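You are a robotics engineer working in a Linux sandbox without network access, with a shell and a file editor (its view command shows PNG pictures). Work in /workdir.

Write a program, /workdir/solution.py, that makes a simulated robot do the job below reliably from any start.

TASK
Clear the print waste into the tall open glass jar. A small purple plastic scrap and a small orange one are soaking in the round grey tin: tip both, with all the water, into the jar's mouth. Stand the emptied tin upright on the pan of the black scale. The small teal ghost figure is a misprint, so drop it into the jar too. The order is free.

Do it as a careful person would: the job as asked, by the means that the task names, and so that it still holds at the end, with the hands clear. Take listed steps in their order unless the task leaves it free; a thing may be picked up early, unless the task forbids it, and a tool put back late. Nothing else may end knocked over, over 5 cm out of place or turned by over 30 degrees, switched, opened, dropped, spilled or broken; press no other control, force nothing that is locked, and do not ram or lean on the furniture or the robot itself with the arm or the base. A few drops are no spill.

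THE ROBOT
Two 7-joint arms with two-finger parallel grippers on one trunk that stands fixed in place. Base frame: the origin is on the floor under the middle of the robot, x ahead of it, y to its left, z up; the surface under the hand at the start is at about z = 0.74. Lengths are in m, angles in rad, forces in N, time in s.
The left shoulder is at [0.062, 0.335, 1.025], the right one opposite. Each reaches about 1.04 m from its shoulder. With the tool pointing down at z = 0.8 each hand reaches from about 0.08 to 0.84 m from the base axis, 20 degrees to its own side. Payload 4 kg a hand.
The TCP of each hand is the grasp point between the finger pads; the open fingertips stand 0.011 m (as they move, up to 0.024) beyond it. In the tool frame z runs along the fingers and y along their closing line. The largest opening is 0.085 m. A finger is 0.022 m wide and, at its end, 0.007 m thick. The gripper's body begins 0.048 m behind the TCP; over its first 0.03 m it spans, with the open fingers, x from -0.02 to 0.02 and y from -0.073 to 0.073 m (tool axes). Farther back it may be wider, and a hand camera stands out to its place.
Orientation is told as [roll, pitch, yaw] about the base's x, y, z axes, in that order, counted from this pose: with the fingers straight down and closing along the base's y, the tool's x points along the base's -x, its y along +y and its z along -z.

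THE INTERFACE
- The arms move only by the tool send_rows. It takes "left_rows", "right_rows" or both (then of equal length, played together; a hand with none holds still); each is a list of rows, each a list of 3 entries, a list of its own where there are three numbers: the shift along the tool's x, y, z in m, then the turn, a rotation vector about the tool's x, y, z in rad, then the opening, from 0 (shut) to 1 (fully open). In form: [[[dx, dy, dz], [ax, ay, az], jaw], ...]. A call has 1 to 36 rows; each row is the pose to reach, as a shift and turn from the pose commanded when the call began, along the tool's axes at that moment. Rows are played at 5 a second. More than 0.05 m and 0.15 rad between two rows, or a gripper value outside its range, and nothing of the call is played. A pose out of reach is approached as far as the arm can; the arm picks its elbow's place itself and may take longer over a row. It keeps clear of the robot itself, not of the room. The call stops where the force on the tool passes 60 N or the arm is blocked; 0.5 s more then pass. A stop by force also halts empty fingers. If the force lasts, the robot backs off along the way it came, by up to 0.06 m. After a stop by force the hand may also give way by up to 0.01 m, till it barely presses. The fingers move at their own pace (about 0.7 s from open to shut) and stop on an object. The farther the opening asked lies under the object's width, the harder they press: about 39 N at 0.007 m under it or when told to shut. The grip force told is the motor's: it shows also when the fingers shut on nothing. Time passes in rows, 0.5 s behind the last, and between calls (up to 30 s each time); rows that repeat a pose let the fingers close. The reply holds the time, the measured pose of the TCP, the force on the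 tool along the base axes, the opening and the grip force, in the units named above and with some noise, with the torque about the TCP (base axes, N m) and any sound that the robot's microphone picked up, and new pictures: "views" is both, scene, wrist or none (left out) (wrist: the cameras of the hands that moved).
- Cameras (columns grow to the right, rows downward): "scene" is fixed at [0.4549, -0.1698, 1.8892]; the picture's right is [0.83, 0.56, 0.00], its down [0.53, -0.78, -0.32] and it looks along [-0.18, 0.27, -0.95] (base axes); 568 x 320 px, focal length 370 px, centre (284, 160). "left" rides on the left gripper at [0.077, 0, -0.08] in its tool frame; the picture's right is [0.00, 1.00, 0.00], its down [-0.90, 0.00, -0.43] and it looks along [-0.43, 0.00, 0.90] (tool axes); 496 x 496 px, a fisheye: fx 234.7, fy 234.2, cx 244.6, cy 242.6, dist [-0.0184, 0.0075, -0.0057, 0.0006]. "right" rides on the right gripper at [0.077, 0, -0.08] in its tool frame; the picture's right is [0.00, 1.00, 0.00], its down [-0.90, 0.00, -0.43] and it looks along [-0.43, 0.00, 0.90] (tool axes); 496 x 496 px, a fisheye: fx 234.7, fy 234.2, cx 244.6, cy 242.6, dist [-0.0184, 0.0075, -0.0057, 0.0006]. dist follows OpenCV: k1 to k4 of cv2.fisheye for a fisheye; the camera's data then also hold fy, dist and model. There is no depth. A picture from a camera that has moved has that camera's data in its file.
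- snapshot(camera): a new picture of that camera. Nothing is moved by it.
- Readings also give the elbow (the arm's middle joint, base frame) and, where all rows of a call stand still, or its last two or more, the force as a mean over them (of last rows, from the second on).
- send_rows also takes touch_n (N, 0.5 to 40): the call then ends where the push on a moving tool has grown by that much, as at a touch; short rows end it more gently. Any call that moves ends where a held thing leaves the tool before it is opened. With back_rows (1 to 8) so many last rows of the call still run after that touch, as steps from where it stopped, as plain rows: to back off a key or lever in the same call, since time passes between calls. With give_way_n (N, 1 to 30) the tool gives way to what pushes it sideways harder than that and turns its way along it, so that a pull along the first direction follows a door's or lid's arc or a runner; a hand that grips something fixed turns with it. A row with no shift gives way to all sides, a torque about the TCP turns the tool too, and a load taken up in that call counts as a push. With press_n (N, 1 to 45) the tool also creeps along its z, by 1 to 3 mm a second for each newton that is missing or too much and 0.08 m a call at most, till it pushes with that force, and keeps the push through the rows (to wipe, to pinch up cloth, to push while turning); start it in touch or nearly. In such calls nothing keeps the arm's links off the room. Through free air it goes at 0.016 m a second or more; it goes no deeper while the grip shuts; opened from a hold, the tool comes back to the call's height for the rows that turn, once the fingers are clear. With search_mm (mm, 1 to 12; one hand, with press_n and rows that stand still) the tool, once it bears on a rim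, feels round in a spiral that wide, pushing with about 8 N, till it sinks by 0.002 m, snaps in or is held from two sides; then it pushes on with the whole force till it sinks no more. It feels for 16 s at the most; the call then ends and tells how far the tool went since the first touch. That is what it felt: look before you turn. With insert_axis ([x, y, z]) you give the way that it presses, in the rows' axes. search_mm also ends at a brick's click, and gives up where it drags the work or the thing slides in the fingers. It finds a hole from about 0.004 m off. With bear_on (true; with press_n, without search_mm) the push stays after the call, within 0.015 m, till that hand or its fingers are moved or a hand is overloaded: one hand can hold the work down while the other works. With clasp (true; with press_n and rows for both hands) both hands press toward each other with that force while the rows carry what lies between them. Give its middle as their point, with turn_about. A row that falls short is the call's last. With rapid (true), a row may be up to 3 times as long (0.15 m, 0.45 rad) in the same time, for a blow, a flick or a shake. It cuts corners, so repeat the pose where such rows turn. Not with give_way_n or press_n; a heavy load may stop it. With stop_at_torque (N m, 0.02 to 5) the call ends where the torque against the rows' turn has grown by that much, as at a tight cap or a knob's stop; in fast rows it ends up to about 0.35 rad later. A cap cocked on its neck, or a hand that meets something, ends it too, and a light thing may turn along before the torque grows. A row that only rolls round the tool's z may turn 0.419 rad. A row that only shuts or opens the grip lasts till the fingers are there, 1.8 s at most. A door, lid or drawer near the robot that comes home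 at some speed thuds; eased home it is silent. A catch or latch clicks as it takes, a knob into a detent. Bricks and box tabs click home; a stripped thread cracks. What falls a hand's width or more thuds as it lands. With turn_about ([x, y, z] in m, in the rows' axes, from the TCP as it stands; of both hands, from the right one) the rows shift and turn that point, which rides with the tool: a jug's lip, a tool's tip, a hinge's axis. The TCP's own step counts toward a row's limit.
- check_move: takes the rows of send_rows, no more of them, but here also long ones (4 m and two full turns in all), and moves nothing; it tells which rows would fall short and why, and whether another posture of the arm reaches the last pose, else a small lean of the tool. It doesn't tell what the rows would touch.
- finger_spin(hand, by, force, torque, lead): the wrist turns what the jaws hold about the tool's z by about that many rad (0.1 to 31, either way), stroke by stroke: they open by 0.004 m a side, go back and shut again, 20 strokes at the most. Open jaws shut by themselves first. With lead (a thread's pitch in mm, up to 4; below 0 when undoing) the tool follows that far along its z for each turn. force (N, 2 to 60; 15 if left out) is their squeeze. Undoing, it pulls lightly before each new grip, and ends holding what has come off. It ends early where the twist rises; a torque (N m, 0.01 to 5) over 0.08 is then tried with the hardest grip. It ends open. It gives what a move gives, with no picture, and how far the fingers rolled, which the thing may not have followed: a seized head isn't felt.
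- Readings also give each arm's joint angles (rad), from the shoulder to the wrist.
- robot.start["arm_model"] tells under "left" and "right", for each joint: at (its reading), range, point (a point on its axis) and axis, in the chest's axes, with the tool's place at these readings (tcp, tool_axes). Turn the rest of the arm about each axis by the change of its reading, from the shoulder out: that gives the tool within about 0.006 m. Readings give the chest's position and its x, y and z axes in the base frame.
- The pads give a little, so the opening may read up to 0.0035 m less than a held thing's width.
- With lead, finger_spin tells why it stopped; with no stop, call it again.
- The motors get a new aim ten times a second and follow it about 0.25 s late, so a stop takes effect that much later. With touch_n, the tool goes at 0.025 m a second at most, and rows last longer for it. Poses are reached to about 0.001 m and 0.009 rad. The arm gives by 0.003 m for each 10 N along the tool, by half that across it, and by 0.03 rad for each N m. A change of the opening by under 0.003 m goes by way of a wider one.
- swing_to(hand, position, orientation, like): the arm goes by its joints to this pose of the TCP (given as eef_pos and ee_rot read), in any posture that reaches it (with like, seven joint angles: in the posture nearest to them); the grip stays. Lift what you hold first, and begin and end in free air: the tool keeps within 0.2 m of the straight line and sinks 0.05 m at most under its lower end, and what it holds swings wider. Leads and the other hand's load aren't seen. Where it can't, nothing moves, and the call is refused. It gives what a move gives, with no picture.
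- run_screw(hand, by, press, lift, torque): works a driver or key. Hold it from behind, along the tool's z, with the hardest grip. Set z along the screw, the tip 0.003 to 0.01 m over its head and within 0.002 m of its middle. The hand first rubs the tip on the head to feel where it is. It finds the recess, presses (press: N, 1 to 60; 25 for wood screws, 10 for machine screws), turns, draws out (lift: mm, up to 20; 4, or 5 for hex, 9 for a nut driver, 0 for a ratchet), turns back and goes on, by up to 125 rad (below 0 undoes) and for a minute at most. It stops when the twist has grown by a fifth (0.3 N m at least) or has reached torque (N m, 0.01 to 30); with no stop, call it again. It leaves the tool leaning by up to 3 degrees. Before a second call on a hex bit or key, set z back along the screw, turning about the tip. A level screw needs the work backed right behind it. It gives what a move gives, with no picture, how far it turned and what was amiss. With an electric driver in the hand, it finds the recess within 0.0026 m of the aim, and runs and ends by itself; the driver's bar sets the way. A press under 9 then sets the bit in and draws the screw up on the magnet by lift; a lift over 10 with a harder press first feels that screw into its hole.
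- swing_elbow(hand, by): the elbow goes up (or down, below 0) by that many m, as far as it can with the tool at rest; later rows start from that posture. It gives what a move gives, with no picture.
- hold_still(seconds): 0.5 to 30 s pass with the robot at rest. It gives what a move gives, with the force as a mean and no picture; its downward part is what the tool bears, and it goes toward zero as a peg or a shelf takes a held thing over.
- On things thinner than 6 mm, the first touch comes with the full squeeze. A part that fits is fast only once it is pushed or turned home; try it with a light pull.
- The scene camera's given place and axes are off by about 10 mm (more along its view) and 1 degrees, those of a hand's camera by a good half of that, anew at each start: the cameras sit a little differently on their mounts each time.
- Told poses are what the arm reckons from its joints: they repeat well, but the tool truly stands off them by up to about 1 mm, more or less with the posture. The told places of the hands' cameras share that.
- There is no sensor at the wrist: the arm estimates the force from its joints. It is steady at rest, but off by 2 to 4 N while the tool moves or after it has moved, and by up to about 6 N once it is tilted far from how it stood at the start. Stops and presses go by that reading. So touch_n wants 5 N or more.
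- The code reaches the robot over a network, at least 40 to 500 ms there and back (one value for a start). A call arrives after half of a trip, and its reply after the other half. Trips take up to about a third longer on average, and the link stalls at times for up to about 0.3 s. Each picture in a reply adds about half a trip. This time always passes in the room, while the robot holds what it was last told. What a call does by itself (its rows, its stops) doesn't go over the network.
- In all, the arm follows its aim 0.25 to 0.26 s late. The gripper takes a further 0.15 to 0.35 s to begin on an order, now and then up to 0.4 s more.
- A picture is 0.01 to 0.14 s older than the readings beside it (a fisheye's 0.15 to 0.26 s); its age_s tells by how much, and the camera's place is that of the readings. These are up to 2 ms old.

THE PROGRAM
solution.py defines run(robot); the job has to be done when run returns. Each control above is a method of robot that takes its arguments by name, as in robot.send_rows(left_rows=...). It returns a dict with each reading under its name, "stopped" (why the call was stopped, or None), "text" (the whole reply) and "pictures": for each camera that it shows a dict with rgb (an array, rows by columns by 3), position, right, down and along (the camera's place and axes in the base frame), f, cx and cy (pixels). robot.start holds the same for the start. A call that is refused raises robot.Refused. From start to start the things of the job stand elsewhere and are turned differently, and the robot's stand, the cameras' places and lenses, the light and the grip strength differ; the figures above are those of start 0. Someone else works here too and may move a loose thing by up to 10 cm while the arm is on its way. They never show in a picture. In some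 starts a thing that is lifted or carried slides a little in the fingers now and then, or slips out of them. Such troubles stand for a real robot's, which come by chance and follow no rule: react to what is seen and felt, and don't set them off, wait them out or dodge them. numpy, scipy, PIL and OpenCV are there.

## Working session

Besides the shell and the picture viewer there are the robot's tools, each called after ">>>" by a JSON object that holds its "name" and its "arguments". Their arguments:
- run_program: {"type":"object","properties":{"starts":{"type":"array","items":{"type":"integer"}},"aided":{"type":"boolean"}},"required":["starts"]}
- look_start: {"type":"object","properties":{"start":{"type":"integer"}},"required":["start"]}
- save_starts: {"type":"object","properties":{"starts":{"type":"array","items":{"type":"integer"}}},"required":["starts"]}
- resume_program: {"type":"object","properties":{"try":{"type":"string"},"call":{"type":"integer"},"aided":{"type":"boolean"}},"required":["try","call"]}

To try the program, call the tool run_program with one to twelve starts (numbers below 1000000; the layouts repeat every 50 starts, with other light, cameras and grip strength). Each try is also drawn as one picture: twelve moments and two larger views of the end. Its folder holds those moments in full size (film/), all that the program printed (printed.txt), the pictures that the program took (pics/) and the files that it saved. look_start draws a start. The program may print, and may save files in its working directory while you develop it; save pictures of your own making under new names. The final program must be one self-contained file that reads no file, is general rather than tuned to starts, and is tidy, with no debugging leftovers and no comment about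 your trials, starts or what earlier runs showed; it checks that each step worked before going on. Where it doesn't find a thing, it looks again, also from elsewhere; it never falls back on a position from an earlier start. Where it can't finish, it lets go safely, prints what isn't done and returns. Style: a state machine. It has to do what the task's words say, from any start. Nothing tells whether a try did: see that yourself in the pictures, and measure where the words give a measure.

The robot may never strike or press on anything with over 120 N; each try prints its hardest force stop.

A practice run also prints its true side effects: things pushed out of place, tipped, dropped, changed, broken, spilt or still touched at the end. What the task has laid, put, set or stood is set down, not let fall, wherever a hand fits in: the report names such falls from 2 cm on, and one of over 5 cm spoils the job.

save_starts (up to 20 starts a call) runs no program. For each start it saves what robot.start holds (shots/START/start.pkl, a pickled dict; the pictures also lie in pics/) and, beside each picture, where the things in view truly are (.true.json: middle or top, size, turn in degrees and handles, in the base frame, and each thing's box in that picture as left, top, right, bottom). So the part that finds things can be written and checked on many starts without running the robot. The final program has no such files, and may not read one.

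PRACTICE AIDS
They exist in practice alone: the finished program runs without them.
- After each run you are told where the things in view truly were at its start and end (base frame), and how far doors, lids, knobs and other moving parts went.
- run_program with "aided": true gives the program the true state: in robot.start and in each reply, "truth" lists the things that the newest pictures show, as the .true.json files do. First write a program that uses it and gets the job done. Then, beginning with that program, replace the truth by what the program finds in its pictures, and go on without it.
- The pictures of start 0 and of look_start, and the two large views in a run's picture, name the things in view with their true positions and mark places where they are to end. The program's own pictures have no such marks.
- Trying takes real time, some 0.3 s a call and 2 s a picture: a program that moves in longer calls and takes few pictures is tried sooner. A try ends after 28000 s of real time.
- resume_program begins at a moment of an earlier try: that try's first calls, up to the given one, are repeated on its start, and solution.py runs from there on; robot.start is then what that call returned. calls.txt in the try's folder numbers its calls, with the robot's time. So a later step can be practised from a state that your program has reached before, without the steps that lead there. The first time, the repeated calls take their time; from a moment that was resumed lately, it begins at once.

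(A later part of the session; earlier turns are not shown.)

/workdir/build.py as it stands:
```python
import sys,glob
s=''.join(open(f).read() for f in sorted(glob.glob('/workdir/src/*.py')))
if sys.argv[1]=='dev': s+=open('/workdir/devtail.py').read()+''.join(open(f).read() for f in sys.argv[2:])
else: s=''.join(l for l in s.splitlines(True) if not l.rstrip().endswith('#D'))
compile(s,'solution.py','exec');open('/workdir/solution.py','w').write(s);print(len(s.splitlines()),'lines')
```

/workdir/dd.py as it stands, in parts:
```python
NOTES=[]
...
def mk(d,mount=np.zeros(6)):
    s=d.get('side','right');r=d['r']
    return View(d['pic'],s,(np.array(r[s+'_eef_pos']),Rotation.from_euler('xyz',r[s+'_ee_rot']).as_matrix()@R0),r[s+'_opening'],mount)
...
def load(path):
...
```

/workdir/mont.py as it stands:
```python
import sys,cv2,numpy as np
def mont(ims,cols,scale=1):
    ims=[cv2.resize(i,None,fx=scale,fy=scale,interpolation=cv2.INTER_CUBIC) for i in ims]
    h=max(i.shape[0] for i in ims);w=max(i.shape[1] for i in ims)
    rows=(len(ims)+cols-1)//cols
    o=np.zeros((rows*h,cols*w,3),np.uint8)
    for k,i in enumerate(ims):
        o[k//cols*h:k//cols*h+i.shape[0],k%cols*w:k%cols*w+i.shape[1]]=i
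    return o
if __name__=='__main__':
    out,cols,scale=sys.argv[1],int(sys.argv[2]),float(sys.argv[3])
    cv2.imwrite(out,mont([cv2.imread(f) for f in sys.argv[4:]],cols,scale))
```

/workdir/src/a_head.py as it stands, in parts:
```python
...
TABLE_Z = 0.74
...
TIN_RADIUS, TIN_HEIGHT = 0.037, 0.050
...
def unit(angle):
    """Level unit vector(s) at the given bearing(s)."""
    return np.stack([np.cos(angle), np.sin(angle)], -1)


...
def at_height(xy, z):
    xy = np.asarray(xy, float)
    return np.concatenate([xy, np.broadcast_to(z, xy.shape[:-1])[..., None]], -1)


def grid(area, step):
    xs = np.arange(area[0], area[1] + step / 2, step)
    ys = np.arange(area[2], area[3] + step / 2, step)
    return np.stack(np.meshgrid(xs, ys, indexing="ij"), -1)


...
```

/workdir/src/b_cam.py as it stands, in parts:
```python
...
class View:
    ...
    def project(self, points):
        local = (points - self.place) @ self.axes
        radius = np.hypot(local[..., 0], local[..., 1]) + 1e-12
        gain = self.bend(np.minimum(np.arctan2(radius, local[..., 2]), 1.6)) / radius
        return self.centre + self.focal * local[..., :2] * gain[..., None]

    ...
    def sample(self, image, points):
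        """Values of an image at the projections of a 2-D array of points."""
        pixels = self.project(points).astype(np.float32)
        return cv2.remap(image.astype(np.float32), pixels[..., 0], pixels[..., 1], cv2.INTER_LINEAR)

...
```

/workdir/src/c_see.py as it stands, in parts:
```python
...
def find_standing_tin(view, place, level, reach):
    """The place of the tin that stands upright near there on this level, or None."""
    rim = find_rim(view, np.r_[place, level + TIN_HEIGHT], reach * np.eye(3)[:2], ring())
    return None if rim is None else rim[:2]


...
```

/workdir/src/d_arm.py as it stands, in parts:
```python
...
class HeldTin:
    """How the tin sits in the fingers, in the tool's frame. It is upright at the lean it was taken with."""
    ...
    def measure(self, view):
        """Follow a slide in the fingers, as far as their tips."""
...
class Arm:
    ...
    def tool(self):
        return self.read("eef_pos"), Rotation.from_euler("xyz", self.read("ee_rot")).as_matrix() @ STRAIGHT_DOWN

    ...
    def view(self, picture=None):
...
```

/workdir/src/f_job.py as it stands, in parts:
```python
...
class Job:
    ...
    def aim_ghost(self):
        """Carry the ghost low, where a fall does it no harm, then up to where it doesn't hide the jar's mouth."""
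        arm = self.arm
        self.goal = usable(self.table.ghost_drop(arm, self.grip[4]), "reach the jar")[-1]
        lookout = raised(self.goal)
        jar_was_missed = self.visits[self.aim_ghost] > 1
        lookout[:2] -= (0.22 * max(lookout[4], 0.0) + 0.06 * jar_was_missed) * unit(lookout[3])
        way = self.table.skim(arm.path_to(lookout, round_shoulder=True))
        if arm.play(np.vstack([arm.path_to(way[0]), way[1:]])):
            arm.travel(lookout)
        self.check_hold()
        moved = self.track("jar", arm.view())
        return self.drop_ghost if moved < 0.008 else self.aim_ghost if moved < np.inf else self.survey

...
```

```bash
cd /workdir && python3 ev.py 026 | sed 's/{ghost [^}]*769\] t0}//g; s/~29t0//g' | tr -s ' '; grep -B3 'TROUBLE' runs/026_start122/log.txt | cut -c1-170
```

```text
026_start101 >su G.95 pan60 j55 t37 >loti j38 t53 >grti t@[-11,0,3]36N >aiti j75 >po >lopa pan66 >stti touch0.37 >chti >chsc 163 129 >logh j08/02 >grgh g74 g76 g@[-4,0,-1]9N >aigh j61 >drgh ~21t101 >chgh j66 >pa
026_start103 >su G.96 pan65 j57 t37/24 >loti j06/03 t56 >grti t@[-9,0,4]33N >aiti j77 >po >lopa pan66 >stti touch-0.2 >chti >chsc 127 103 >logh j00/00 >grgh g63 g68 g@[1,2,-2]10N >aigh j55 >drgh ~27t87 >chgh j72 >pa
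026_start106 >su G.96 pan66 j54 t36 >loti j67 t58 >grti t@[-7,0,6]42N >aiti j76 >po >lopa pan70 >stti touch1.10 >chti >chsc 201 144 >logh j21/15 >grgh g79 g78 g@[-3,1,-1]11N >aigh j62 >drgh ~21t97 >chgh j78 >pa
026_start108 >su G.96 pan62 j56 t38 >loti j57 t60 >grti t@[-8,0,5]28N >aiti j65 >po >lopa rim57 pan57 >stti touch-4.1 >chti >chsc 150 114 >logh j00/00 >grgh g71 g75 g@[-3,1,-2]8N >aigh j69 >drgh ~21t97 >chgh j75 >pa
026_start112 >su G.95 pan60 j53 t33/19 >loti j60 t51 >grti t@[-8,0,6]21N >aiti j76 >po >lopa pan64 >stti touch-1.2 >chti rim51 >chsc 182 150 >logh j10/07 >grgh g71 g73 g@[-1,1,-2]7N >aigh j52 >drgh ~39t17 >chgh j74 >pa
026_start114 >su G.93 pan59 j51 t35/20 >loti j26 t60 >grti t@[-9,0,5]38N >aiti j69 >po rim61 >lopa pan71 >stti touch-0.9 >chti >chsc 192 104 >logh j10/09 >grgh g79 g76 g@[-1,0,-1]14N >aigh j60 >drgh ~39t19 >chgh j67 >pa
026_start116 >su G.96 pan64 j48 t36/24 >loti j66 t65 >grti t@[-8,0,6]34N >aiti j82 >po >lopa pan68 >stti touch1.60 >chti >chsc 148 97 >logh j64 >grgh g80 >logh j67 >logh j64 >grgh g79 g76 g@[-3,-2,-2]9N >aigh j73 >drgh ~39t22 >chgh j84 >pa
026_start117 >su G.94 pan59 j49 t34 >loti j23 t54 >grti t@[-10,0,4]44N >aiti j77 >po >lopa pan64 >stti touch0.94 >chti >chsc 173 99 >logh j01/01 >grgh g69 g71 g@[-2,0,-1]10N >aigh j72 >drgh ~21t97 >chgh j77 >pa
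026_start119 >su G.95 pan62 j49 t35/23 >loti j74 t50 >grti t@[-9,0,4]33N >aiti j82 >po >lopa pan65 >stti touch1.72 >chti >chsc 59 116 >logh j05/04 >grgh g72 g77 g@[-2,-1,-2]8N >aigh j73 >drgh ~21t96 >chgh j83 >pa
026_start122 >su G.95 pan62 j50 t36/22 >loti j55 t51 >grti t@[-8,0,6]34N >aiti j74 >po rim42 rim49 >lopa pan53 >stti t@[-4,0,3]35N touch0.67 >chti >chsc 183 116 >logh j24/21 >grgh g76 g75 g@[-2,-1,-1]9N >aigh !!TROUBLE the held thing slipped out of the fingers >re >chgh j81 j72 j66 j42 >su G.94 pan56 j41 >logh j23/13 >grgh g65 g71 >aigh {ghost [0.584 -0.237 0.757] t98} !!TROUBLE the held thing slipped out of the fingers >re >chgh j79 j70 j66 j60 >su G.98 pan66 j50 >logh j16/04 >grgh g@[4,-1,11]10N >aigh j77 >drgh ~22t97 >chgh j77 >pa
026_start126 >su G.94 pan58 j57 t34/23 >loti j23 t52 >grti t@[-10,0,3]25N >aiti j80 >po >lopa pan65 >stti touch0.15 >chti >chsc 166 107 >logh j02/01 >grgh g69 g72 g@[-3,1,-2]8N >aigh g@[-3,1,2]11N j81 >drgh ~22t97 >chgh j79 >pa
026_start133 >su G.95 pan59 j54 t38 >loti j70 t60 >grti t@[-8,1,5]30N >aiti j73 >po >lopa pan64 >stti t@[-7,-2,5]30N touch-0.9 >chti >chsc 151 82 >logh j02/00 >grgh g72 g74 g@[-2,0,-2]9N >aigh j66 >drgh ~21t99 >chgh j80 >pa
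  163s r send_ [ 0.518 -0.194  0.768  0.175  0.003] q[ 0.6  0.8  0.5  1.8 -0.6  0.7  0.4] o0.0400 g18   ghost@[-2 -1 -1] t0
== aim_ghost
  166s r send_ [ 0.513 -0.165  0.828  0.245  0.005] q[ 0.7  0.7  0.6  1.7 -0.5  0.9  0.3] o0.0392 g0 stopped in row 10 (right hand): the held thing left the tool; the com
TROUBLE the held thing slipped out of the fingers
--
  254s l send_ [ 0.536 -0.201  0.767 -0.529  0.25 ] q[ 0.9  1.1 -0.   1.   0.1  0.8 -0.4] o0.0400 g15   ghost@[-4  0 -3] t0
== aim_ghost
  257s l send_ [ 0.515 -0.171  0.829 -0.232  0.255] q[ 0.9  0.9  0.1  1.1  0.1  0.9 -0.7] o0.0367 g0 stopped in row 11 (left hand): the held thing left the tool; the comm
TROUBLE the held thing slipped out of the fingers
```

>>> {"name": "save_starts", "arguments": {"starts": [200,201,202,203,204,205,206,207,208,209,210,211,212,213,214,215,216,217,218,219]}}

```text
shots/200: start.pkl, pics/000_scene.true.json, pics/000_right.true.json, pics/000_left.true.json
shots/201: start.pkl, pics/000_scene.true.json, pics/000_right.true.json, pics/000_left.true.json
shots/202: start.pkl, pics/000_scene.true.json, pics/000_right.true.json, pics/000_left.true.json
shots/203: start.pkl, pics/000_scene.true.json, pics/000_right.true.json, pics/000_left.true.json
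shots/204: start.pkl, pics/000_scene.true.json, pics/000_right.true.json, pics/000_left.true.json
shots/205: start.pkl, pics/000_scene.true.json, pics/000_right.true.json, pics/000_left.true.json
shots/206: start.pkl, pics/000_scene.true.json, pics/000_right.true.json, pics/000_left.true.json
shots/207: start.pkl, pics/000_scene.true.json, pics/000_right.true.json, pics/000_left.true.json
shots/208: start.pkl, pics/000_scene.true.json, pics/000_right.true.json, pics/000_left.true.json
shots/209: start.pkl, pics/000_scene.true.json, pics/000_right.true.json, pics/000_left.true.json
shots/210: start.pkl, pics/000_scene.true.json, pics/000_right.true.json, pics/000_left.true.json
shots/211: start.pkl, pics/000_scene.true.json, pics/000_right.true.json, pics/000_left.true.json
shots/212: start.pkl, pics/000_scene.true.json, pics/000_right.true.json, pics/000_left.true.json
shots/213: start.pkl, pics/000_scene.true.json, pics/000_right.true.json, pics/000_left.true.json
shots/214: start.pkl, pics/000_scene.true.json, pics/000_right.true.json, pics/000_left.true.json
shots/215: start.pkl, pics/000_scene.true.json, pics/000_right.true.json, pics/000_left.true.json
shots/216: start.pkl, pics/000_scene.true.json, pics/000_right.true.json, pics/000_left.true.json
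shots/217: start.pkl, pics/000_scene.true.json, pics/000_right.true.json, pics/000_left.true.json
shots/218: start.pkl, pics/000_scene.true.json, pics/000_right.true.json, pics/000_left.true.json
shots/219: start.pkl, pics/000_scene.true.json, pics/000_right.true.json, pics/000_left.true.json
```

>>> {"name": "save_starts", "arguments": {"starts": [7300,7301,7302,7303,7304,7305,7306,7307,7308,7309,7310,7311,7312,7313,7314,7315,7316,7317,7318,7319]}}

```text
shots/7300: start.pkl, pics/000_scene.true.json, pics/000_right.true.json, pics/000_left.true.json
shots/7301: start.pkl, pics/000_scene.true.json, pics/000_right.true.json, pics/000_left.true.json
shots/7302: start.pkl, pics/000_scene.true.json, pics/000_right.true.json, pics/000_left.true.json
shots/7303: start.pkl, pics/000_scene.true.json, pics/000_right.true.json, pics/000_left.true.json
shots/7304: start.pkl, pics/000_scene.true.json, pics/000_right.true.json, pics/000_left.true.json
shots/7305: start.pkl, pics/000_scene.true.json, pics/000_right.true.json, pics/000_left.true.json
shots/7306: start.pkl, pics/000_scene.true.json, pics/000_right.true.json, pics/000_left.true.json
shots/7307: start.pkl, pics/000_scene.true.json, pics/000_right.true.json, pics/000_left.true.json
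shots/7308: start.pkl, pics/000_scene.true.json, pics/000_right.true.json, pics/000_left.true.json
shots/7309: start.pkl, pics/000_scene.true.json, pics/000_right.true.json, pics/000_left.true.json
shots/7310: start.pkl, pics/000_scene.true.json, pics/000_right.true.json, pics/000_left.true.json
shots/7311: start.pkl, pics/000_scene.true.json, pics/000_right.true.json, pics/000_left.true.json
shots/7312: start.pkl, pics/000_scene.true.json, pics/000_right.true.json, pics/000_left.true.json
shots/7313: start.pkl, pics/000_scene.true.json, pics/000_right.true.json, pics/000_left.true.json
shots/7314: start.pkl, pics/000_scene.true.json, pics/000_right.true.json, pics/000_left.true.json
shots/7315: start.pkl, pics/000_scene.true.json, pics/000_right.true.json, pics/000_left.true.json
shots/7316: start.pkl, pics/000_scene.true.json, pics/000_right.true.json, pics/000_left.true.json
shots/7317: start.pkl, pics/000_scene.true.json, pics/000_right.true.json, pics/000_left.true.json
shots/7318: start.pkl, pics/000_scene.true.json, pics/000_right.true.json, pics/000_left.true.json
shots/7319: start.pkl, pics/000_scene.true.json, pics/000_right.true.json, pics/000_left.true.json
```

```bash
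cd /workdir && cat > t20.py <<'E'
from dd import *
np.set_printoptions(precision=3,suppress=True,linewidth=160)
def stat(v):
    s=cv2.GaussianBlur(v.rgb.astype(np.float32),(0,0),0.8)+10;r=np.log(s[...,0]/s[...,1]);b=np.log(s[...,2]/s[...,1])
    cells=at_height(grid((0.34,0.48,-0.4,0.25),0.005),TABLE_Z)
    f=v.sample(v.free,cells)>0.99
    g=v.rgb.astype(np.float32).mean(-1);n=np.abs(g-cv2.GaussianBlur(g,(0,0),1.5))
    return [np.median(v.sample(x,cells)[f]) for x in(r,b,g,n)]+[v.sample(v.bare,cells)[f].mean(),v.sample(v.rgb.min(-1)>=254,cells)[f].mean()]
A=[];N=[]
for p in sorted(glob.glob('shots/*/start.pkl')):
    st=pickle.load(open(p,'rb'))
    for s in('left','right'):
        A.append(stat(mk(dict(side=s,r=st,pic=st['pictures'][s]))));N.append(p.split('/')[1]+s[0])
A=np.array(A)
B=[]
for p in glob.glob('runs/00[89]*')+glob.glob('runs/011*')+glob.glob('runs/02[56]*'):
    D=pickle.load(open(p+'/data.pkl','rb'));B+=[stat(mk(d)) for d in D[:2]]
B=np.array(B)
for i,k in enumerate('red blue bright noise bare sat'.split()):
    o=np.argsort(A[:,i]);print(k,'run',np.percentile(B[:,i],[0,50,100]),'shots',[(N[j],round(float(A[j,i]),2)) for j in np.r_[o[:3],o[-3:]]])
E
python3 t20.py
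```

```text
red run [-0.049  0.015  0.081] shots [('12r', -0.05), ('7312l', -0.04), ('30r', -0.02), ('7302l', 0.07), ('27r', 0.08), ('7302r', 0.09)]
blue run [-0.115 -0.051 -0.001] shots [('7304r', -0.13), ('201l', -0.12), ('19l', -0.12), ('13l', -0.0), ('202r', -0.0), ('7312l', 0.0)]
bright run [170.521 230.374 254.276] shots [('17r', 182.31), ('206r', 183.05), ('7311l', 184.04), ('23l', 253.63), ('13l', 254.28), ('7317r', 254.29)]
noise run [0.409 0.792 1.579] shots [('7300l', 0.39), ('31r', 0.41), ('7317r', 0.41), ('7302r', 1.64), ('7311l', 1.76), ('217r', 1.8)]
bare run [0.853 0.931 0.985] shots [('7308r', 0.84), ('10l', 0.85), ('7313r', 0.86), ('8l', 0.98), ('33l', 0.98), ('33r', 0.98)]
sat run [0.    0.011 0.548] shots [('0r', 0.0), ('1r', 0.0), ('12r', 0.0), ('31r', 0.47), ('7317r', 0.55), ('13l', 0.55)]
```

```bash
cd /workdir && sed -i 's/jar_was_missed/is_retry/g' src/f_job.py && python3 build.py dev
```

```text
1213 lines
```

>>> {"name": "run_program", "arguments": {"starts": [7302,7304,7317,7311,217,7312], "aided": true}}

```text
start 7302: the program ran to its end; ended at 185 s after 81 calls; force stops 0; side effects: none; picture: runs/029_start7302/film.png
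truly, at the start (base frame, m): broken-off print support middle [0.43, -0.1, 0.759], turned -90.0 degrees; glass storage jar middle [0.512, 0.139, 0.822], turned -12.0 degrees; scrap tin middle [0.43, -0.1, 0.765], turned -90.0 degrees; postal scale pan top [0.718, 0.15, 0.758], turned -90.0 degrees; small ghost figurine middle [0.466, -0.309, 0.769], turned 70.0 degrees; lid middle [0.44, 0.27, 0.753], turned -90.0 degrees; rose charm middle [0.585, -0.145, 0.741], turned -50.0 degrees; spider charm middle [0.589, -0.245, 0.741], turned -102.0 degrees; moon charm middle [0.597, -0.197, 0.741], turned -110.0 degrees
truly, at the end (base frame, m): glass storage jar middle [0.512, 0.139, 0.822], turned -12.0 degrees; scrap tin middle [0.722, 0.149, 0.783], turned 0.0 degrees; postal scale pan top [0.718, 0.15, 0.758], turned -90.0 degrees; small ghost figurine middle [0.523, 0.15, 0.761], turned 42.0 degrees; heart box lid middle [0.371, 0.781, 0.786], turned -90.0 degrees; heart box middle [0.371, 0.781, 0.761], turned -90.0 degrees; tuck of the large white mailer box middle [0.578, 0.65, 0.806], turned to 86.0 degrees (shut 0.0, open 90.0); lid of the large white mailer box middle [0.622, 0.61, 0.817], turned to 192.4 degrees (shut 0.0, open 205.0)
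truly, parts that move: right dust flap of the brown mailer box turns from 0 (shut) to 200 (open) degrees: 96 at the start, 96 to 96 on the way, 96 at the end; right dust flap of the large white mailer box turns from 0 (shut) to 200 (open) degrees: 125 at the start, 125 to 125 on the way, 125 at the end; tuck of the brown mailer box turns from 0 (shut) to 90 (open) degrees: 78 at the start, 78 to 78 on the way, 78 at the end; lid of the brown mailer box turns from 0 (shut) to 205 (open) degrees: 104 at the start, 104 to 104 on the way, 104 at the end; power key of the postal scale slides from 0 (shut) to 2 (open) mm: -0 at the start, -0 to -0 on the way, -0 at the end; postal scale tare button slides from 0 (shut) to 2 (open) mm: -0 at the start, -0 to -0 on the way, -0 at the end; tuck of the large white mailer box turns from 0 (shut) to 90 (open) degrees: 86 at the start, 86 to 86 on the way, 86 at the end; lid of the large white mailer box turns from 0 (shut) to 205 (open) degrees: 192.4 at the start, 192.4 to 192.4 on the way, 192.4 at the end
Done.

start 7304: the program ran to its end; ended at 214 s after 79 calls; force stops 0; side effects: none; picture: runs/029_start7304/film.png
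truly, at the start (base frame, m): broken-off print support middle [0.38, -0.05, 0.759], turned -90.0 degrees; glass storage jar middle [0.364, 0.072, 0.822], turned 110.0 degrees; scrap tin middle [0.38, -0.05, 0.765], turned -90.0 degrees; postal scale pan top [0.668, 0.2, 0.758], turned -90.0 degrees; small ghost figurine middle [0.441, -0.321, 0.769], turned 122.0 degrees; lid middle [0.39, 0.32, 0.753], turned -90.0 degrees; postal scale tare button middle [0.564, 0.145, 0.759], slid to -0.0 (shut 0.0, open 0.002); power key of the postal scale middle [0.564, 0.255, 0.759], slid to -0.0 (shut 0.0, open 0.002); spider charm middle [0.539, -0.195, 0.741], turned -102.0 degrees; moon charm middle [0.547, -0.147, 0.741], turned -110.0 degrees; small ghost figurine middle [0.599, 0.087, 0.769], turned -78.0 degrees; rose charm middle [0.535, -0.095, 0.741], turned -50.0 degrees; order card middle [0.56, -0.29, 0.74], turned -90.0 degrees; small coffin box lid middle [0.585, 0.361, 0.772], turned -90.0 degrees
truly, at the end (base frame, m): broken-off print support middle [0.398, 0.075, 0.75], turned -74.0 degrees; glass storage jar middle [0.364, 0.072, 0.822], turned 110.0 degrees; scrap tin middle [0.666, 0.203, 0.783], turned 130.0 degrees; postal scale pan top [0.668, 0.2, 0.758], turned -90.0 degrees; small ghost figurine middle [0.357, 0.068, 0.761], turned 151.0 degrees; right dust flap of the large white mailer box middle [0.587, 0.523, 0.844], turned to 125.0 degrees (shut 0.0, open 200.0); tuck of the large white mailer box middle [0.528, 0.7, 0.806], turned to 86.0 degrees (shut 0.0, open 90.0); lid of the large white mailer box middle [0.573, 0.66, 0.817], turned to 192.4 degrees (shut 0.0, open 205.0); heart box lid middle [0.321, 0.831, 0.786], turned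 -90.0 degrees; heart box middle [0.321, 0.831, 0.761], turned -90.0 degrees
truly, parts that move: postal scale tare button slides from 0 (shut) to 2 (open) mm: -0 at the start, -0 to -0 on the way, -0 at the end; power key of the postal scale slides from 0 (shut) to 2 (open) mm: -0 at the start, -0 to -0 on the way, -0 at the end; right dust flap of the brown mailer box turns from 0 (shut) to 200 (open) degrees: 96 at the start, 96 to 96 on the way, 96 at the end; tuck of the brown mailer box turns from 0 (shut) to 90 (open) degrees: 78 at the start, 78 to 78 on the way, 78 at the end; lid of the brown mailer box turns from 0 (shut) to 205 (open) degrees: 104 at the start, 104 to 104 on the way, 104 at the end; right dust flap of the large white mailer box turns from 0 (shut) to 200 (open) degrees: 125 at the start, 125 to 125 on the way, 125 at the end; tuck of the large white mailer box turns from 0 (shut) to 90 (open) degrees: 86 at the start, 86 to 86 on the way, 86 at the end; lid of the large white mailer box turns from 0 (shut) to 205 (open) degrees: 192.4 at the start, 192.4 to 192.4 on the way, 192.4 at the end
Done.

start 7317: the program ran to its end; ended at 185 s after 82 calls; force stops 0; side effects: none; picture: runs/029_start7317/film.png
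truly, at the start (base frame, m): broken-off print support middle [0.48, -0.05, 0.759], turned -90.0 degrees; glass storage jar middle [0.496, 0.206, 0.822], turned 89.0 degrees; scrap tin middle [0.48, -0.05, 0.765], turned -90.0 degrees; postal scale pan top [0.768, 0.2, 0.758], turned -90.0 degrees; small ghost figurine middle [0.478, -0.232, 0.769], turned 180.0 degrees
truly, at the end (base frame, m): glass storage jar middle [0.496, 0.206, 0.822], turned 89.0 degrees; broken-off print support middle [0.521, 0.186, 0.75], turned 105.0 degrees; scrap tin middle [0.769, 0.205, 0.783], turned -2.0 degrees; postal scale pan top [0.768, 0.2, 0.758], turned -90.0 degrees; small ghost figurine middle [0.49, 0.212, 0.761], turned 78.0 degrees; heart box lid middle [0.42, 0.831, 0.786], turned -90.0 degrees
truly, parts that move: right dust flap of the brown mailer box turns from 0 (shut) to 200 (open) degrees: 96 at the start, 96 to 96 on the way, 96 at the end; right dust flap of the large white mailer box turns from 0 (shut) to 200 (open) degrees: 125 at the start, 125 to 125 on the way, 125 at the end; postal scale tare button slides from 0 (shut) to 2 (open) mm: -0 at the start, -0 to -0 on the way, -0 at the end; tuck of the brown mailer box turns from 0 (shut) to 90 (open) degrees: 78 at the start, 78 to 78 on the way, 78 at the end; power key of the postal scale slides from 0 (shut) to 2 (open) mm: -0 at the start, -0 to -0 on the way, -0 at the end; print key of the label printer slides from 0 (shut) to 2 (open) mm: -0 at the start, -0 to -0 on the way, -0 at the end; power key of the label printer slides from 0 (shut) to 2 (open) mm: -0 at the start, -0 to -0 on the way, -0 at the end; lid of the brown mailer box turns from 0 (shut) to 205 (open) degrees: 104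 at the start, 104 to 104 on the way, 104 at the end
Done.

start 7311: the program ran to its end; ended at 200 s after 83 calls; force stops 0; side effects: none; picture: runs/029_start7311/film.png
truly, at the start (base frame, m): broken-off print support middle [0.38, -0.1, 0.759], turned -90.0 degrees; glass storage jar middle [0.415, 0.007, 0.822], turned -179.0 degrees; scrap tin middle [0.38, -0.1, 0.765], turned -90.0 degrees; postal scale pan top [0.668, 0.15, 0.758], turned -90.0 degrees; small ghost figurine middle [0.297, -0.017, 0.769], turned -113.0 degrees; lid middle [0.39, 0.27, 0.753], turned -90.0 degrees; postal scale tare button middle [0.564, 0.095, 0.759], slid to -0.0 (shut 0.0, open 0.002)
truly, at the end (base frame, m): broken-off print support middle [0.41, -0.025, 0.75], turned 90.0 degrees; glass storage jar middle [0.415, 0.007, 0.822], turned -179.0 degrees; scrap tin middle [0.672, 0.154, 0.783], turned 139.0 degrees; postal scale pan top [0.668, 0.15, 0.758], turned -90.0 degrees; small ghost figurine middle [0.419, 0.019, 0.761], turned 170.0 degrees; heart box lid middle [0.321, 0.781, 0.786], turned -90.0 degrees; tuck of the large white mailer box middle [0.528, 0.65, 0.806], turned to 86.0 degrees (shut 0.0, open 90.0); lid of the large white mailer box middle [0.572, 0.61, 0.817], turned to 192.4 degrees (shut 0.0, open 205.0); right dust flap of the large white mailer box middle [0.587, 0.473, 0.844], turned to 125.0 degrees (shut 0.0, open 200.0); heart box middle [0.321, 0.781, 0.761], turned -90.0 degrees; key of the turntable middle [0.555, -0.55, 0.757], slid to -0.0 (shut 0.0, open 0.002)
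truly, parts that move: postal scale tare button slides from 0 (shut) to 2 (open) mm: -0 at the start, -0 to -0 on the way, -0 at the end; power key of the postal scale slides from 0 (shut) to 2 (open) mm: -0 at the start, -0 to -0 on the way, -0 at the end; right dust flap of the brown mailer box turns from 0 (shut) to 200 (open) degrees: 96 at the start, 96 to 96 on the way, 96 at the end; tuck of the brown mailer box turns from 0 (shut) to 90 (open) degrees: 78 at the start, 78 to 78 on the way, 78 at the end; right dust flap of the large white mailer box turns from 0 (shut) to 200 (open) degrees: 125 at the start, 125 to 125 on the way, 125 at the end; lid of the brown mailer box turns from 0 (shut) to 205 (open) degrees: 104 at the start, 104 to 104 on the way, 104 at the end; tuck of the large white mailer box turns from 0 (shut) to 90 (open) degrees: 86 at the start, 86 to 86 on the way, 86 at the end; lid of the large white mailer box turns from 0 (shut) to 205 (open) degrees: 192.4 at the start, 192.4 to 192.4 on the way, 192.4 at the end
Done.

start 217: the program ran to its end; ended at 180 s after 81 calls; force stops 0; side effects: none; picture: runs/029_start217/film.png
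truly, at the start (base frame, m): broken-off print support middle [0.48, -0.05, 0.759], turned -90.0 degrees; glass storage jar middle [0.496, 0.206, 0.822], turned 89.0 degrees; scrap tin middle [0.48, -0.05, 0.765], turned -90.0 degrees; postal scale pan top [0.768, 0.2, 0.758], turned -90.0 degrees; small ghost figurine middle [0.478, -0.232, 0.769], turned 180.0 degrees
truly, at the end (base frame, m): broken-off print support middle [0.467, 0.22, 0.75], turned -80.0 degrees; glass storage jar middle [0.496, 0.206, 0.822], turned 89.0 degrees; scrap tin middle [0.767, 0.2, 0.783], turned -11.0 degrees; postal scale pan top [0.768, 0.2, 0.758], turned -90.0 degrees; small ghost figurine middle [0.509, 0.208, 0.762], turned -178.0 degrees; heart box lid middle [0.421, 0.831, 0.786], turned -90.0 degrees
truly, parts that move: right dust flap of the brown mailer box turns from 0 (shut) to 200 (open) degrees: 96 at the start, 96 to 96 on the way, 96 at the end; right dust flap of the large white mailer box turns from 0 (shut) to 200 (open) degrees: 125 at the start, 125 to 125 on the way, 125 at the end; postal scale tare button slides from 0 (shut) to 2 (open) mm: -0 at the start, -0 to -0 on the way, -0 at the end; tuck of the brown mailer box turns from 0 (shut) to 90 (open) degrees: 78 at the start, 78 to 78 on the way, 78 at the end; lid of the brown mailer box turns from 0 (shut) to 205 (open) degrees: 104 at the start, 104 to 104 on the way, 104 at the end; power key of the postal scale slides from 0 (shut) to 2 (open) mm: -0 at the start, -0 to -0 on the way, -0 at the end; print key of the label printer slides from 0 (shut) to 2 (open) mm: -0 at the start, -0 to -0 on the way, -0 at the end; power key of the label printer slides from 0 (shut) to 2 (open) mm: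 -0 at the start, -0 to -0 on the way, -0 at the end
Done.

start 7312: the program ran to its end; ended at 274 s after 116 calls; force stops 0; side effects: none; picture: runs/029_start7312/film.png
truly, at the start (base frame, m): broken-off print support middle [0.48, -0.05, 0.759], turned -90.0 degrees; glass storage jar middle [0.412, 0.147, 0.822], turned 6.0 degrees; scrap tin middle [0.48, -0.05, 0.765], turned -90.0 degrees; postal scale pan top [0.768, 0.2, 0.758], turned -90.0 degrees; small ghost figurine middle [0.427, -0.158, 0.769], turned 38.0 degrees; lid middle [0.49, 0.32, 0.753], turned -90.0 degrees
truly, at the end (base frame, m): glass storage jar middle [0.412, 0.147, 0.822], turned 6.0 degrees; scrap tin middle [0.769, 0.2, 0.783], turned 75.0 degrees; postal scale pan top [0.768, 0.2, 0.758], turned -90.0 degrees; small ghost figurine middle [0.413, 0.132, 0.779], turned 118.0 degrees; heart box lid middle [0.421, 0.831, 0.786], turned -90.0 degrees
truly, parts that move: postal scale tare button slides from 0 (shut) to 2 (open) mm: -0 at the start, -0 to -0 on the way, -0 at the end; power key of the postal scale slides from 0 (shut) to 2 (open) mm: -0 at the start, -0 to -0 on the way, -0 at the end; right dust flap of the brown mailer box turns from 0 (shut) to 200 (open) degrees: 96 at the start, 96 to 96 on the way, 96 at the end; right dust flap of the large white mailer box turns from 0 (shut) to 200 (open) degrees: 125 at the start, 125 to 125 on the way, 125 at the end; tuck of the brown mailer box turns from 0 (shut) to 90 (open) degrees: 78 at the start, 78 to 78 on the way, 78 at the end; print key of the label printer slides from 0 (shut) to 2 (open) mm: -0 at the start, -0 to -0 on the way, -0 at the end; power key of the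 label printer slides from 0 (shut) to 2 (open) mm: -0 at the start, -0 to -0 on the way, -0 at the end; lid of the brown mailer box turns from 0 (shut) to 205 (open) degrees: 104 at the start, 104 to 104 on the way, 104 at the end
grip_tin: the held thing slipped out of the fingers
stand_tin: nothing was felt under the load
Done.
```

```bash
cd /workdir && python3 ev.py 029 | sed 's/{ghost [^}]*769\] t0}//g; s/~29t0//g' | tr -s ' '; sed -n '/== locate_pan/,/== check_tin/p' runs/029_start7312/log.txt | sed 's/q\[[^]]*\]//; s/the force on the tool changed.*one//' | cut -c1-190; grep -B3 -m1 TROUBLE runs/029_start7312/log.txt | cut -c1-150
```

```text
029_start217 >su G.92 pan66 j56 t35 >loti j07/04 t57 >grti t@[-11,0,2]18N >aiti j80 >po >lopa pan64 >stti touch-0.3 >chti >chsc 182 114 >logh j08/05 >grgh g72 g72 g@[-5,-1,-3]8N >aigh j83 >drgh ~22t97 >chgh j80 >pa
029_start7302 >su G.96 pan62 j58 t39 >loti j07/05 t58 >grti t@[-8,0,4]19N >aiti j78 >po >lopa pan63 >stti touch-1.2 >chti >chsc 198 148 >logh j00/00 >grgh g60 g63 g@[3,-1,-1]8N >aigh g@[3,-2,2]10N j72 >drgh g@[2,-1,7]8N ~21t96 >chgh j75 >pa
029_start7304 >su G.94 pan66 j46 t33/22 >loti j56 t51 >grti t@[-8,0,4]35N >aiti j77 >po >lopa pan76 >stti touch1.57 >chti >chsc 189 139 >logh j10/08 >grgh g70 g74 g@[-3,-1,-2]9N >aigh j63 >drgh ~21t96 >chgh j79 >pa
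029_start7311 >su G.96 pan63 j43 t35/23 >loti j55 t51 >grti t@[-8,0,5]18N >aiti j80 >po rim60 >lopa rim57 pan74 >stti touch12.0 touch11.7 >chti >chsc 163 112 >logh j75 >grgh g74 g73 g@[-1,1,-2]8N >aigh j80 >drgh ~21t96 >chgh j82 >pa
029_start7312 >su G.96 pan61 j58 t37 >loti j41 t61 >grti t@[-9,0,5]38N {tin [0.484 -0.057 0.765] t0} !!TROUBLE the held thing slipped out of the fingers >re >su G.95 pan56 j52 t38 >loti j12/03 t54 >grti >aiti j75 >po rim60 rim56 rim57 rim59 >lopa rim53 pan60 >stti touch-20. touch-19. touch-20. touch-19. !!TROUBLE nothing was felt under the load >re >lopa pan71 >stti touch2.89 >chti >chsc 80 80 >logh j28 >grgh g79 g75 g@[-3,0,-2]10N >aigh j49 >drgh ~39t24 >chgh j64 >pa
029_start7317 >su G.89 pan63 j52 t35 >loti j11/06 t54 >grti t@[-9,-1,4]26N >aiti rim61 j79 >po >lopa pan66 >stti t@[-10,2,4]31N touch-0.3 >chti >chsc 155 124 >logh j07/05 >grgh g73 g73 g@[-3,1,-3]9N >aigh j81 >drgh ~21t96 >chgh j76 >pa
== locate_pan
  167s l send_ [ 0.564  0.319  0.982 -0.53   0.169]  o0.0737 g36   tin@[-8  1  3] t33
  pic 26
rim [0.564 0.319 0.971] 0.535
held [ 5.793 -8.996]
find_pan 1 [0.766 0.204] 0.000 0.600
== stand_tin
  171s l send_ [ 0.761  0.206  0.974 -0.525  0.782]  o0.0737 g36   tin@[-9  1  4] t2
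  173s l send_ [ 0.761  0.206  0.843 -0.524  0.79 ]  o0.0737 g36   tin@[-8  1  4] t2
  178s l send_ [ 0.761  0.207  0.796 -0.519  0.789]  o0.0737 g36   tin@[-8  1  4] t2
touch -20.496 [-0.8 -0.2  0.7]
  179s l send_ [ 0.761  0.206  0.798 -0.527  0.776]  o0.0737 g37   tin@[-7  1  4] t2
touch -19.296 [-0.1 -0.1  1.6]
  181s l send_ [ 0.761  0.208  0.796 -0.526  0.789]  o0.0737 g36   tin@[-8  1  4] t2
touch -20.596 [-0.6  0.9  1.4]
  182s l send_ [ 0.761  0.206  0.798 -0.521  0.785]  o0.0737 g36   tin@[-8  1  4] t2
touch -19.396 [ 0.2 -0.4  1.6]
TROUBLE nothing was felt under the load
== recover
  184s l send_ [ 0.761  0.206  0.797 -0.521  0.785]  o0.0737 g36   tin@[-8  1  4] t2
  186s l send_ [ 0.761  0.206  0.974 -0.521  0.785]  o0.0737 g36   tin@[-8  1  4] t2
== choose
== locate_pan
  192s l send_ [0.587 0.053 0.982 0.699 0.173]  o0.0737 g36   tin@[-8  0  4] t33
  pic 27
rim [0.592 0.057 0.999] 0.716
held [-4.53  18.298]
find_pan 1 [0.768 0.2  ] 0.000 0.715
== stand_tin
  197s l send_ [0.771 0.204 0.974 0.873 0.787]  o0.0737 g36   tin@[-9  0  4] t2
  199s l send_ [0.771 0.201 0.815 0.874 0.787]  o0.0737 g36   tin@[-8  0  4] t2
  202s l send_ [0.771 0.203 0.793 0.873 0.78 ]  o0.0737 g36 stopped in row 12 (left hand): 
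touch 2.898 [0.6 0.9 2. ]
  204s l send_ [0.771 0.203 0.793 0.873 0.78 ]  o0.0850 g0   tin@[-9  0  4] t0 pan@[-27  -1  22] tNone
  207s l send_ [0.739 0.165 0.843 0.873 0.78 ]  o0.0850 g0  
  209s l send_ [0.739 0.165 0.974 0.875 0.78 ]  o0.0850 g0  
== check_tin
rim [ 0.478 -0.051  0.79 ] 0.781
  56s r send_ [ 0.481 -0.054  0.775 -0.694  0.787] q[ 1.5  1.1  0.8  1.7  0.1  0.6 -1.8] o0.0737 g38   tin@[-9  0  5] t0
  59s r send_ [ 0.481 -0.053  0.848 -0.695  0.785] q[ 1.5  0.9  0.9  1.7  0.2  0.7 -1.8] o0.0655 g0 stopped in row 10 (right hand): the held thing lef
TROUBLE the held thing slipped out of the fingers
```

```bash
cd /workdir && cat > mkrim.py <<'E'
from dd import *
S=[]
for p in sorted(glob.glob('runs/00[89]*')+glob.glob('runs/01[01]*')+glob.glob('runs/02[569]*')):
    try: D=load(p)
    except Exception as e: print(p,e);continue
    for i,d in enumerate(D):
        if d['tag'] in('grip_tin','aim_tin','pour','locate_pan','check_tin') and 'tin' in d['truth']:
            v=d['v'];c=np.array(d['truth']['tin']['centre'])
            up=v.tool[1]@d['held'].up if d['tin'] else np.array([0,0,1.])
            S.append(dict(name=f"{p[5:]}:{d['tag']}:{i}",tag=d['tag'],side=d['side'],r=d['r'],pic=d['pic'],mount=d['mount'],tin=d['tin'],rim=c+0.025*up))
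pickle.dump(S,open('v/rim.pkl','wb'));print(len(S))
E
python3 mkrim.py; cat > t21.py <<'E'
from dd import *
np.set_printoptions(precision=1,suppress=True)
S=pickle.load(open('v/rim.pkl','rb'));ims=[];E=[]
for d in S:
    if not d['tin']: continue
    v=mk(d,d['mount']);t=HeldTin(d['tin'][0]);NOTES.clear();t.measure(v);m,s=NOTES[0][1:]
    e=(m-d['rim'])@v.tool[1]@np.array([t.forward,t.left,t.up]).T*1000;E.append(np.abs(e))
    if np.abs(e).max()>6.5 or s<0.47:
        print(d['name'],e,round(s,2))
        im=np.clip(255*(v.rgb[...,::-1]/255)**0.55,0,255).astype(np.uint8);im=cv2.resize(im,None,fx=1.5,fy=1.5)
        N=t.normals@v.tool[1].T
        for q in v.project(m+TIN_RADIUS*N)[::2]: cv2.circle(im,tuple(((q+.5)*1.5-.5).round().astype(int)),1,(0,0,255),-1)
        ims.append(im[320:690,180:550])
print(len(E),np.percentile(E,[50,90,99],axis=0));cv2.imwrite('v/a.png',mont(ims[-12:],4,1.0))
E
python3 t21.py
```

```text
runs/010_start14 [Errno 2] No such file or directory: 'runs/010_start14/data.pkl'
runs/010_start17 [Errno 2] No such file or directory: 'runs/010_start17/data.pkl'
runs/010_start8 [Errno 2] No such file or directory: 'runs/010_start8/data.pkl'
489
008_start31:aim_tin:17 [-2.9  0.3  9.4] 0.64
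011_start22:locate_pan:15 [-5.8 -0.2 10.6] 0.58
011_start23:aim_tin:11 [ 1.8 -0.7  7.1] 0.62
011_start23:pour:12 [ 2.5 -0.5  7.6] 0.64
011_start23:pour:13 [ 2.6 -0.4  8.5] 0.57
011_start23:pour:14 [ 2.3 -0.1  9.4] 0.58
025_start29:locate_pan:17 [-2.5 -0.2  9.1] 0.63
026_start103:aim_tin:12 [-3.7 -1.1 10.3] 0.67
026_start122:pour:15 [-1.6 -1.  -4.9] 0.42
029_start7311:locate_pan:17 [-4.9 -0.3 11.5] 0.57
029_start7312:locate_pan:26 [  9.4   0.7 -25.8] 0.53
333 [[ 0.9  0.3  1.3]
 [ 2.4  0.8  3.8]
 [ 4.1  1.2 10. ]]
```

View /workdir/v/a.png

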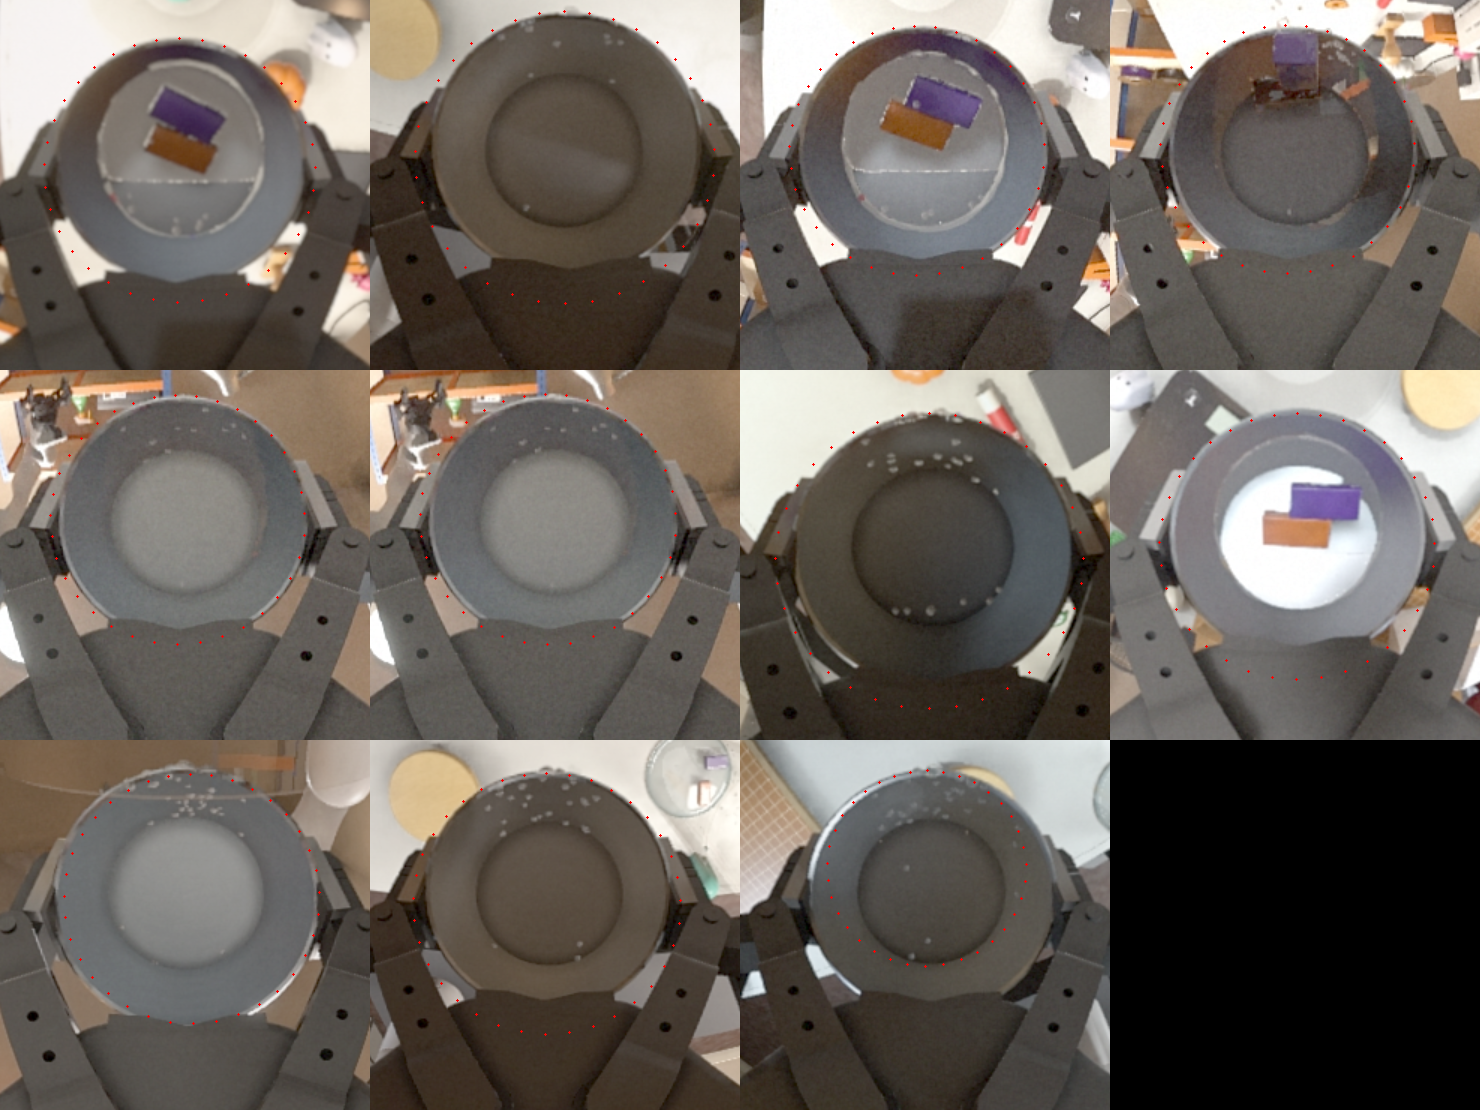

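```bash
cd /workdir && nproc && cat > t22.py <<'E'
from dd import *
import multiprocessing as mp
cv2.setNumThreads(1)
np.set_printoptions(precision=2,suppress=True,linewidth=200)
S=pickle.load(open('v/rim.pkl','rb'))
old=rim_sharpness
def prof(view,c,n,shifts): return np.array([view.sample(view.light,c[:,None]+(TIN_RADIUS+s)*n) for s in shifts])
def peaked(k=0.06,d=0.0008,w=1.0,floor=0.0,signed=0.0):
    def f(view,c,n):
        p=prof(view,c,n,(-3*d,-d,d,3*d));g=np.diff(p,axis=0)
        g=ndimage.uniform_filter1d(g,3,axis=-1,mode='wrap')
        s=np.tanh((np.abs(g[1])-w*np.abs(g[2]))/k).mean(-1)
        if floor:
            up=np.cross(n[0],n[len(n)//4]);q=prof(view,c-0.047*up,n,(-0.005,-0.0015,0.002))
            s=(s+floor*np.tanh(((q[0]+q[2])/2-q[1])/0.08).mean(-1))/(1+floor)
        return s
    return f
def oriented(sig=1.0,eps=0.02,pw=8,off=0.0,nms=0):
    def f(view,c,n):
        L=view.light
        gx,gy=cv2.Sobel(L,cv2.CV_32F,1,0)/8,cv2.Sobel(L,cv2.CV_32F,0,1)/8
        m=np.hypot(gx,gy);wt=m/(cv2.dilate(m,np.ones((2*nms+1,)*2))+eps)
        P=c[:,None]+(TIN_RADIUS+off)*n
        g=view.sample(np.dstack([gx,gy,wt]),P)
        px=view.project(P);t=np.roll(px,1,1)-np.roll(px,-1,1)
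        cs=np.abs(g[...,0]*t[...,1]-g[...,1]*t[...,0])/(np.linalg.norm(t,axis=-1)*np.linalg.norm(g[...,:2],axis=-1)+1e-9)
        return np.mean(cs**pw*g[...,2],-1)
    return f
def mix(a,b): return lambda *x:(a(*x)+b(*x))/2
V={'old':old,'peak':peaked(),'peakw.5':peaked(w=.5),'peakfloor':peaked(w=.5,floor=.5),'or0':oriented(),'or2':oriented(nms=2),'or2e.01':oriented(nms=2,eps=.01),'or2e.01p20':oriented(nms=2,eps=.01,pw=20),'or1e.005p20':oriented(nms=1,eps=.005,pw=20),'mix':mix(old,oriented(nms=2,eps=.01,pw=20))}
def one(d):
    global rim_sharpness
    v=mk(d,d['mount']);o=[]
    for k,f in V.items():
        rim_sharpness=f;NOTES.clear()
        if d['tin']: HeldTin(d['tin'][0]).measure(v);neg=0
        else:
            find_standing_tin(v,d['rim'][:2]+[0.003,-0.004],d['rim'][2]-TIN_HEIGHT,0.03)
            find_standing_tin(v,d['rim'][:2]+0.075*unit(len(d['name'])+d['rim'][0]*1000),d['rim'][2]-TIN_HEIGHT,0.035);neg=NOTES[1][2]
        m,s=NOTES[0][1:];o.append((np.linalg.norm(m-d['rim'])*1000,s,neg))
    return o
if __name__=='__main__':
    R=np.array(mp.Pool().map(one,S));held=np.array([bool(d['tin']) for d in S])
    for i,k in enumerate(V):
        h,s=R[held,i],R[~held,i]
        print(f'{k:12}','held err',np.percentile(h[:,0],[50,90,99,100]),'sc',np.percentile(h[:,1],[0,2,50]),'| stand err',np.percentile(s[:,0],[50,98,100]),'sc',np.percentile(s[:,1],[0,2,50]),'neg',np.percentile(s[:,2],[50,100]))
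E
time python3 t22.py
```

```text
2
Still running in the background as job /tmp/bash_jobs.1000/4d02ea8c5751 (pid 6772).
```

```bash
cat /tmp/bash_jobs.1000/4d02ea8c5751/stdout /tmp/bash_jobs.1000/4d02ea8c5751/stderr
```

```text
2
old          held err [ 1.88  4.2  10.62 27.49] sc [0.42 0.55 0.76] | stand err [1.63 3.49 4.68] sc [0.51 0.58 0.83] neg [0.34 0.54]
peak         held err [ 1.88  4.2  10.62 27.49] sc [0.42 0.55 0.76] | stand err [1.63 3.49 4.68] sc [0.51 0.58 0.83] neg [0.34 0.54]
peakw.5      held err [ 1.88  4.2  10.62 27.49] sc [0.42 0.55 0.76] | stand err [1.63 3.49 4.68] sc [0.51 0.58 0.83] neg [0.34 0.54]
peakfloor    held err [ 1.88  4.2  10.62 27.49] sc [0.42 0.55 0.76] | stand err [1.63 3.49 4.68] sc [0.51 0.58 0.83] neg [0.34 0.54]
or0          held err [ 1.88  4.2  10.62 27.49] sc [0.42 0.55 0.76] | stand err [1.63 3.49 4.68] sc [0.51 0.58 0.83] neg [0.34 0.54]
or2          held err [ 1.88  4.2  10.62 27.49] sc [0.42 0.55 0.76] | stand err [1.63 3.49 4.68] sc [0.51 0.58 0.83] neg [0.34 0.54]
or2e.01      held err [ 1.88  4.2  10.62 27.49] sc [0.42 0.55 0.76] | stand err [1.63 3.49 4.68] sc [0.51 0.58 0.83] neg [0.34 0.54]
or2e.01p20   held err [ 1.88  4.2  10.62 27.49] sc [0.42 0.55 0.76] | stand err [1.63 3.49 4.68] sc [0.51 0.58 0.83] neg [0.34 0.54]
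or1e.005p20  held err [ 1.88  4.2  10.62 27.49] sc [0.42 0.55 0.76] | stand err [1.63 3.49 4.68] sc [0.51 0.58 0.83] neg [0.34 0.54]
mix          held err [ 1.88  4.2  10.62 27.49] sc [0.42 0.55 0.76] | stand err [1.63 3.49 4.68] sc [0.51 0.58 0.83] neg [0.34 0.54]

real	10m17.967s
user	17m30.727s
sys	2m31.651s
```

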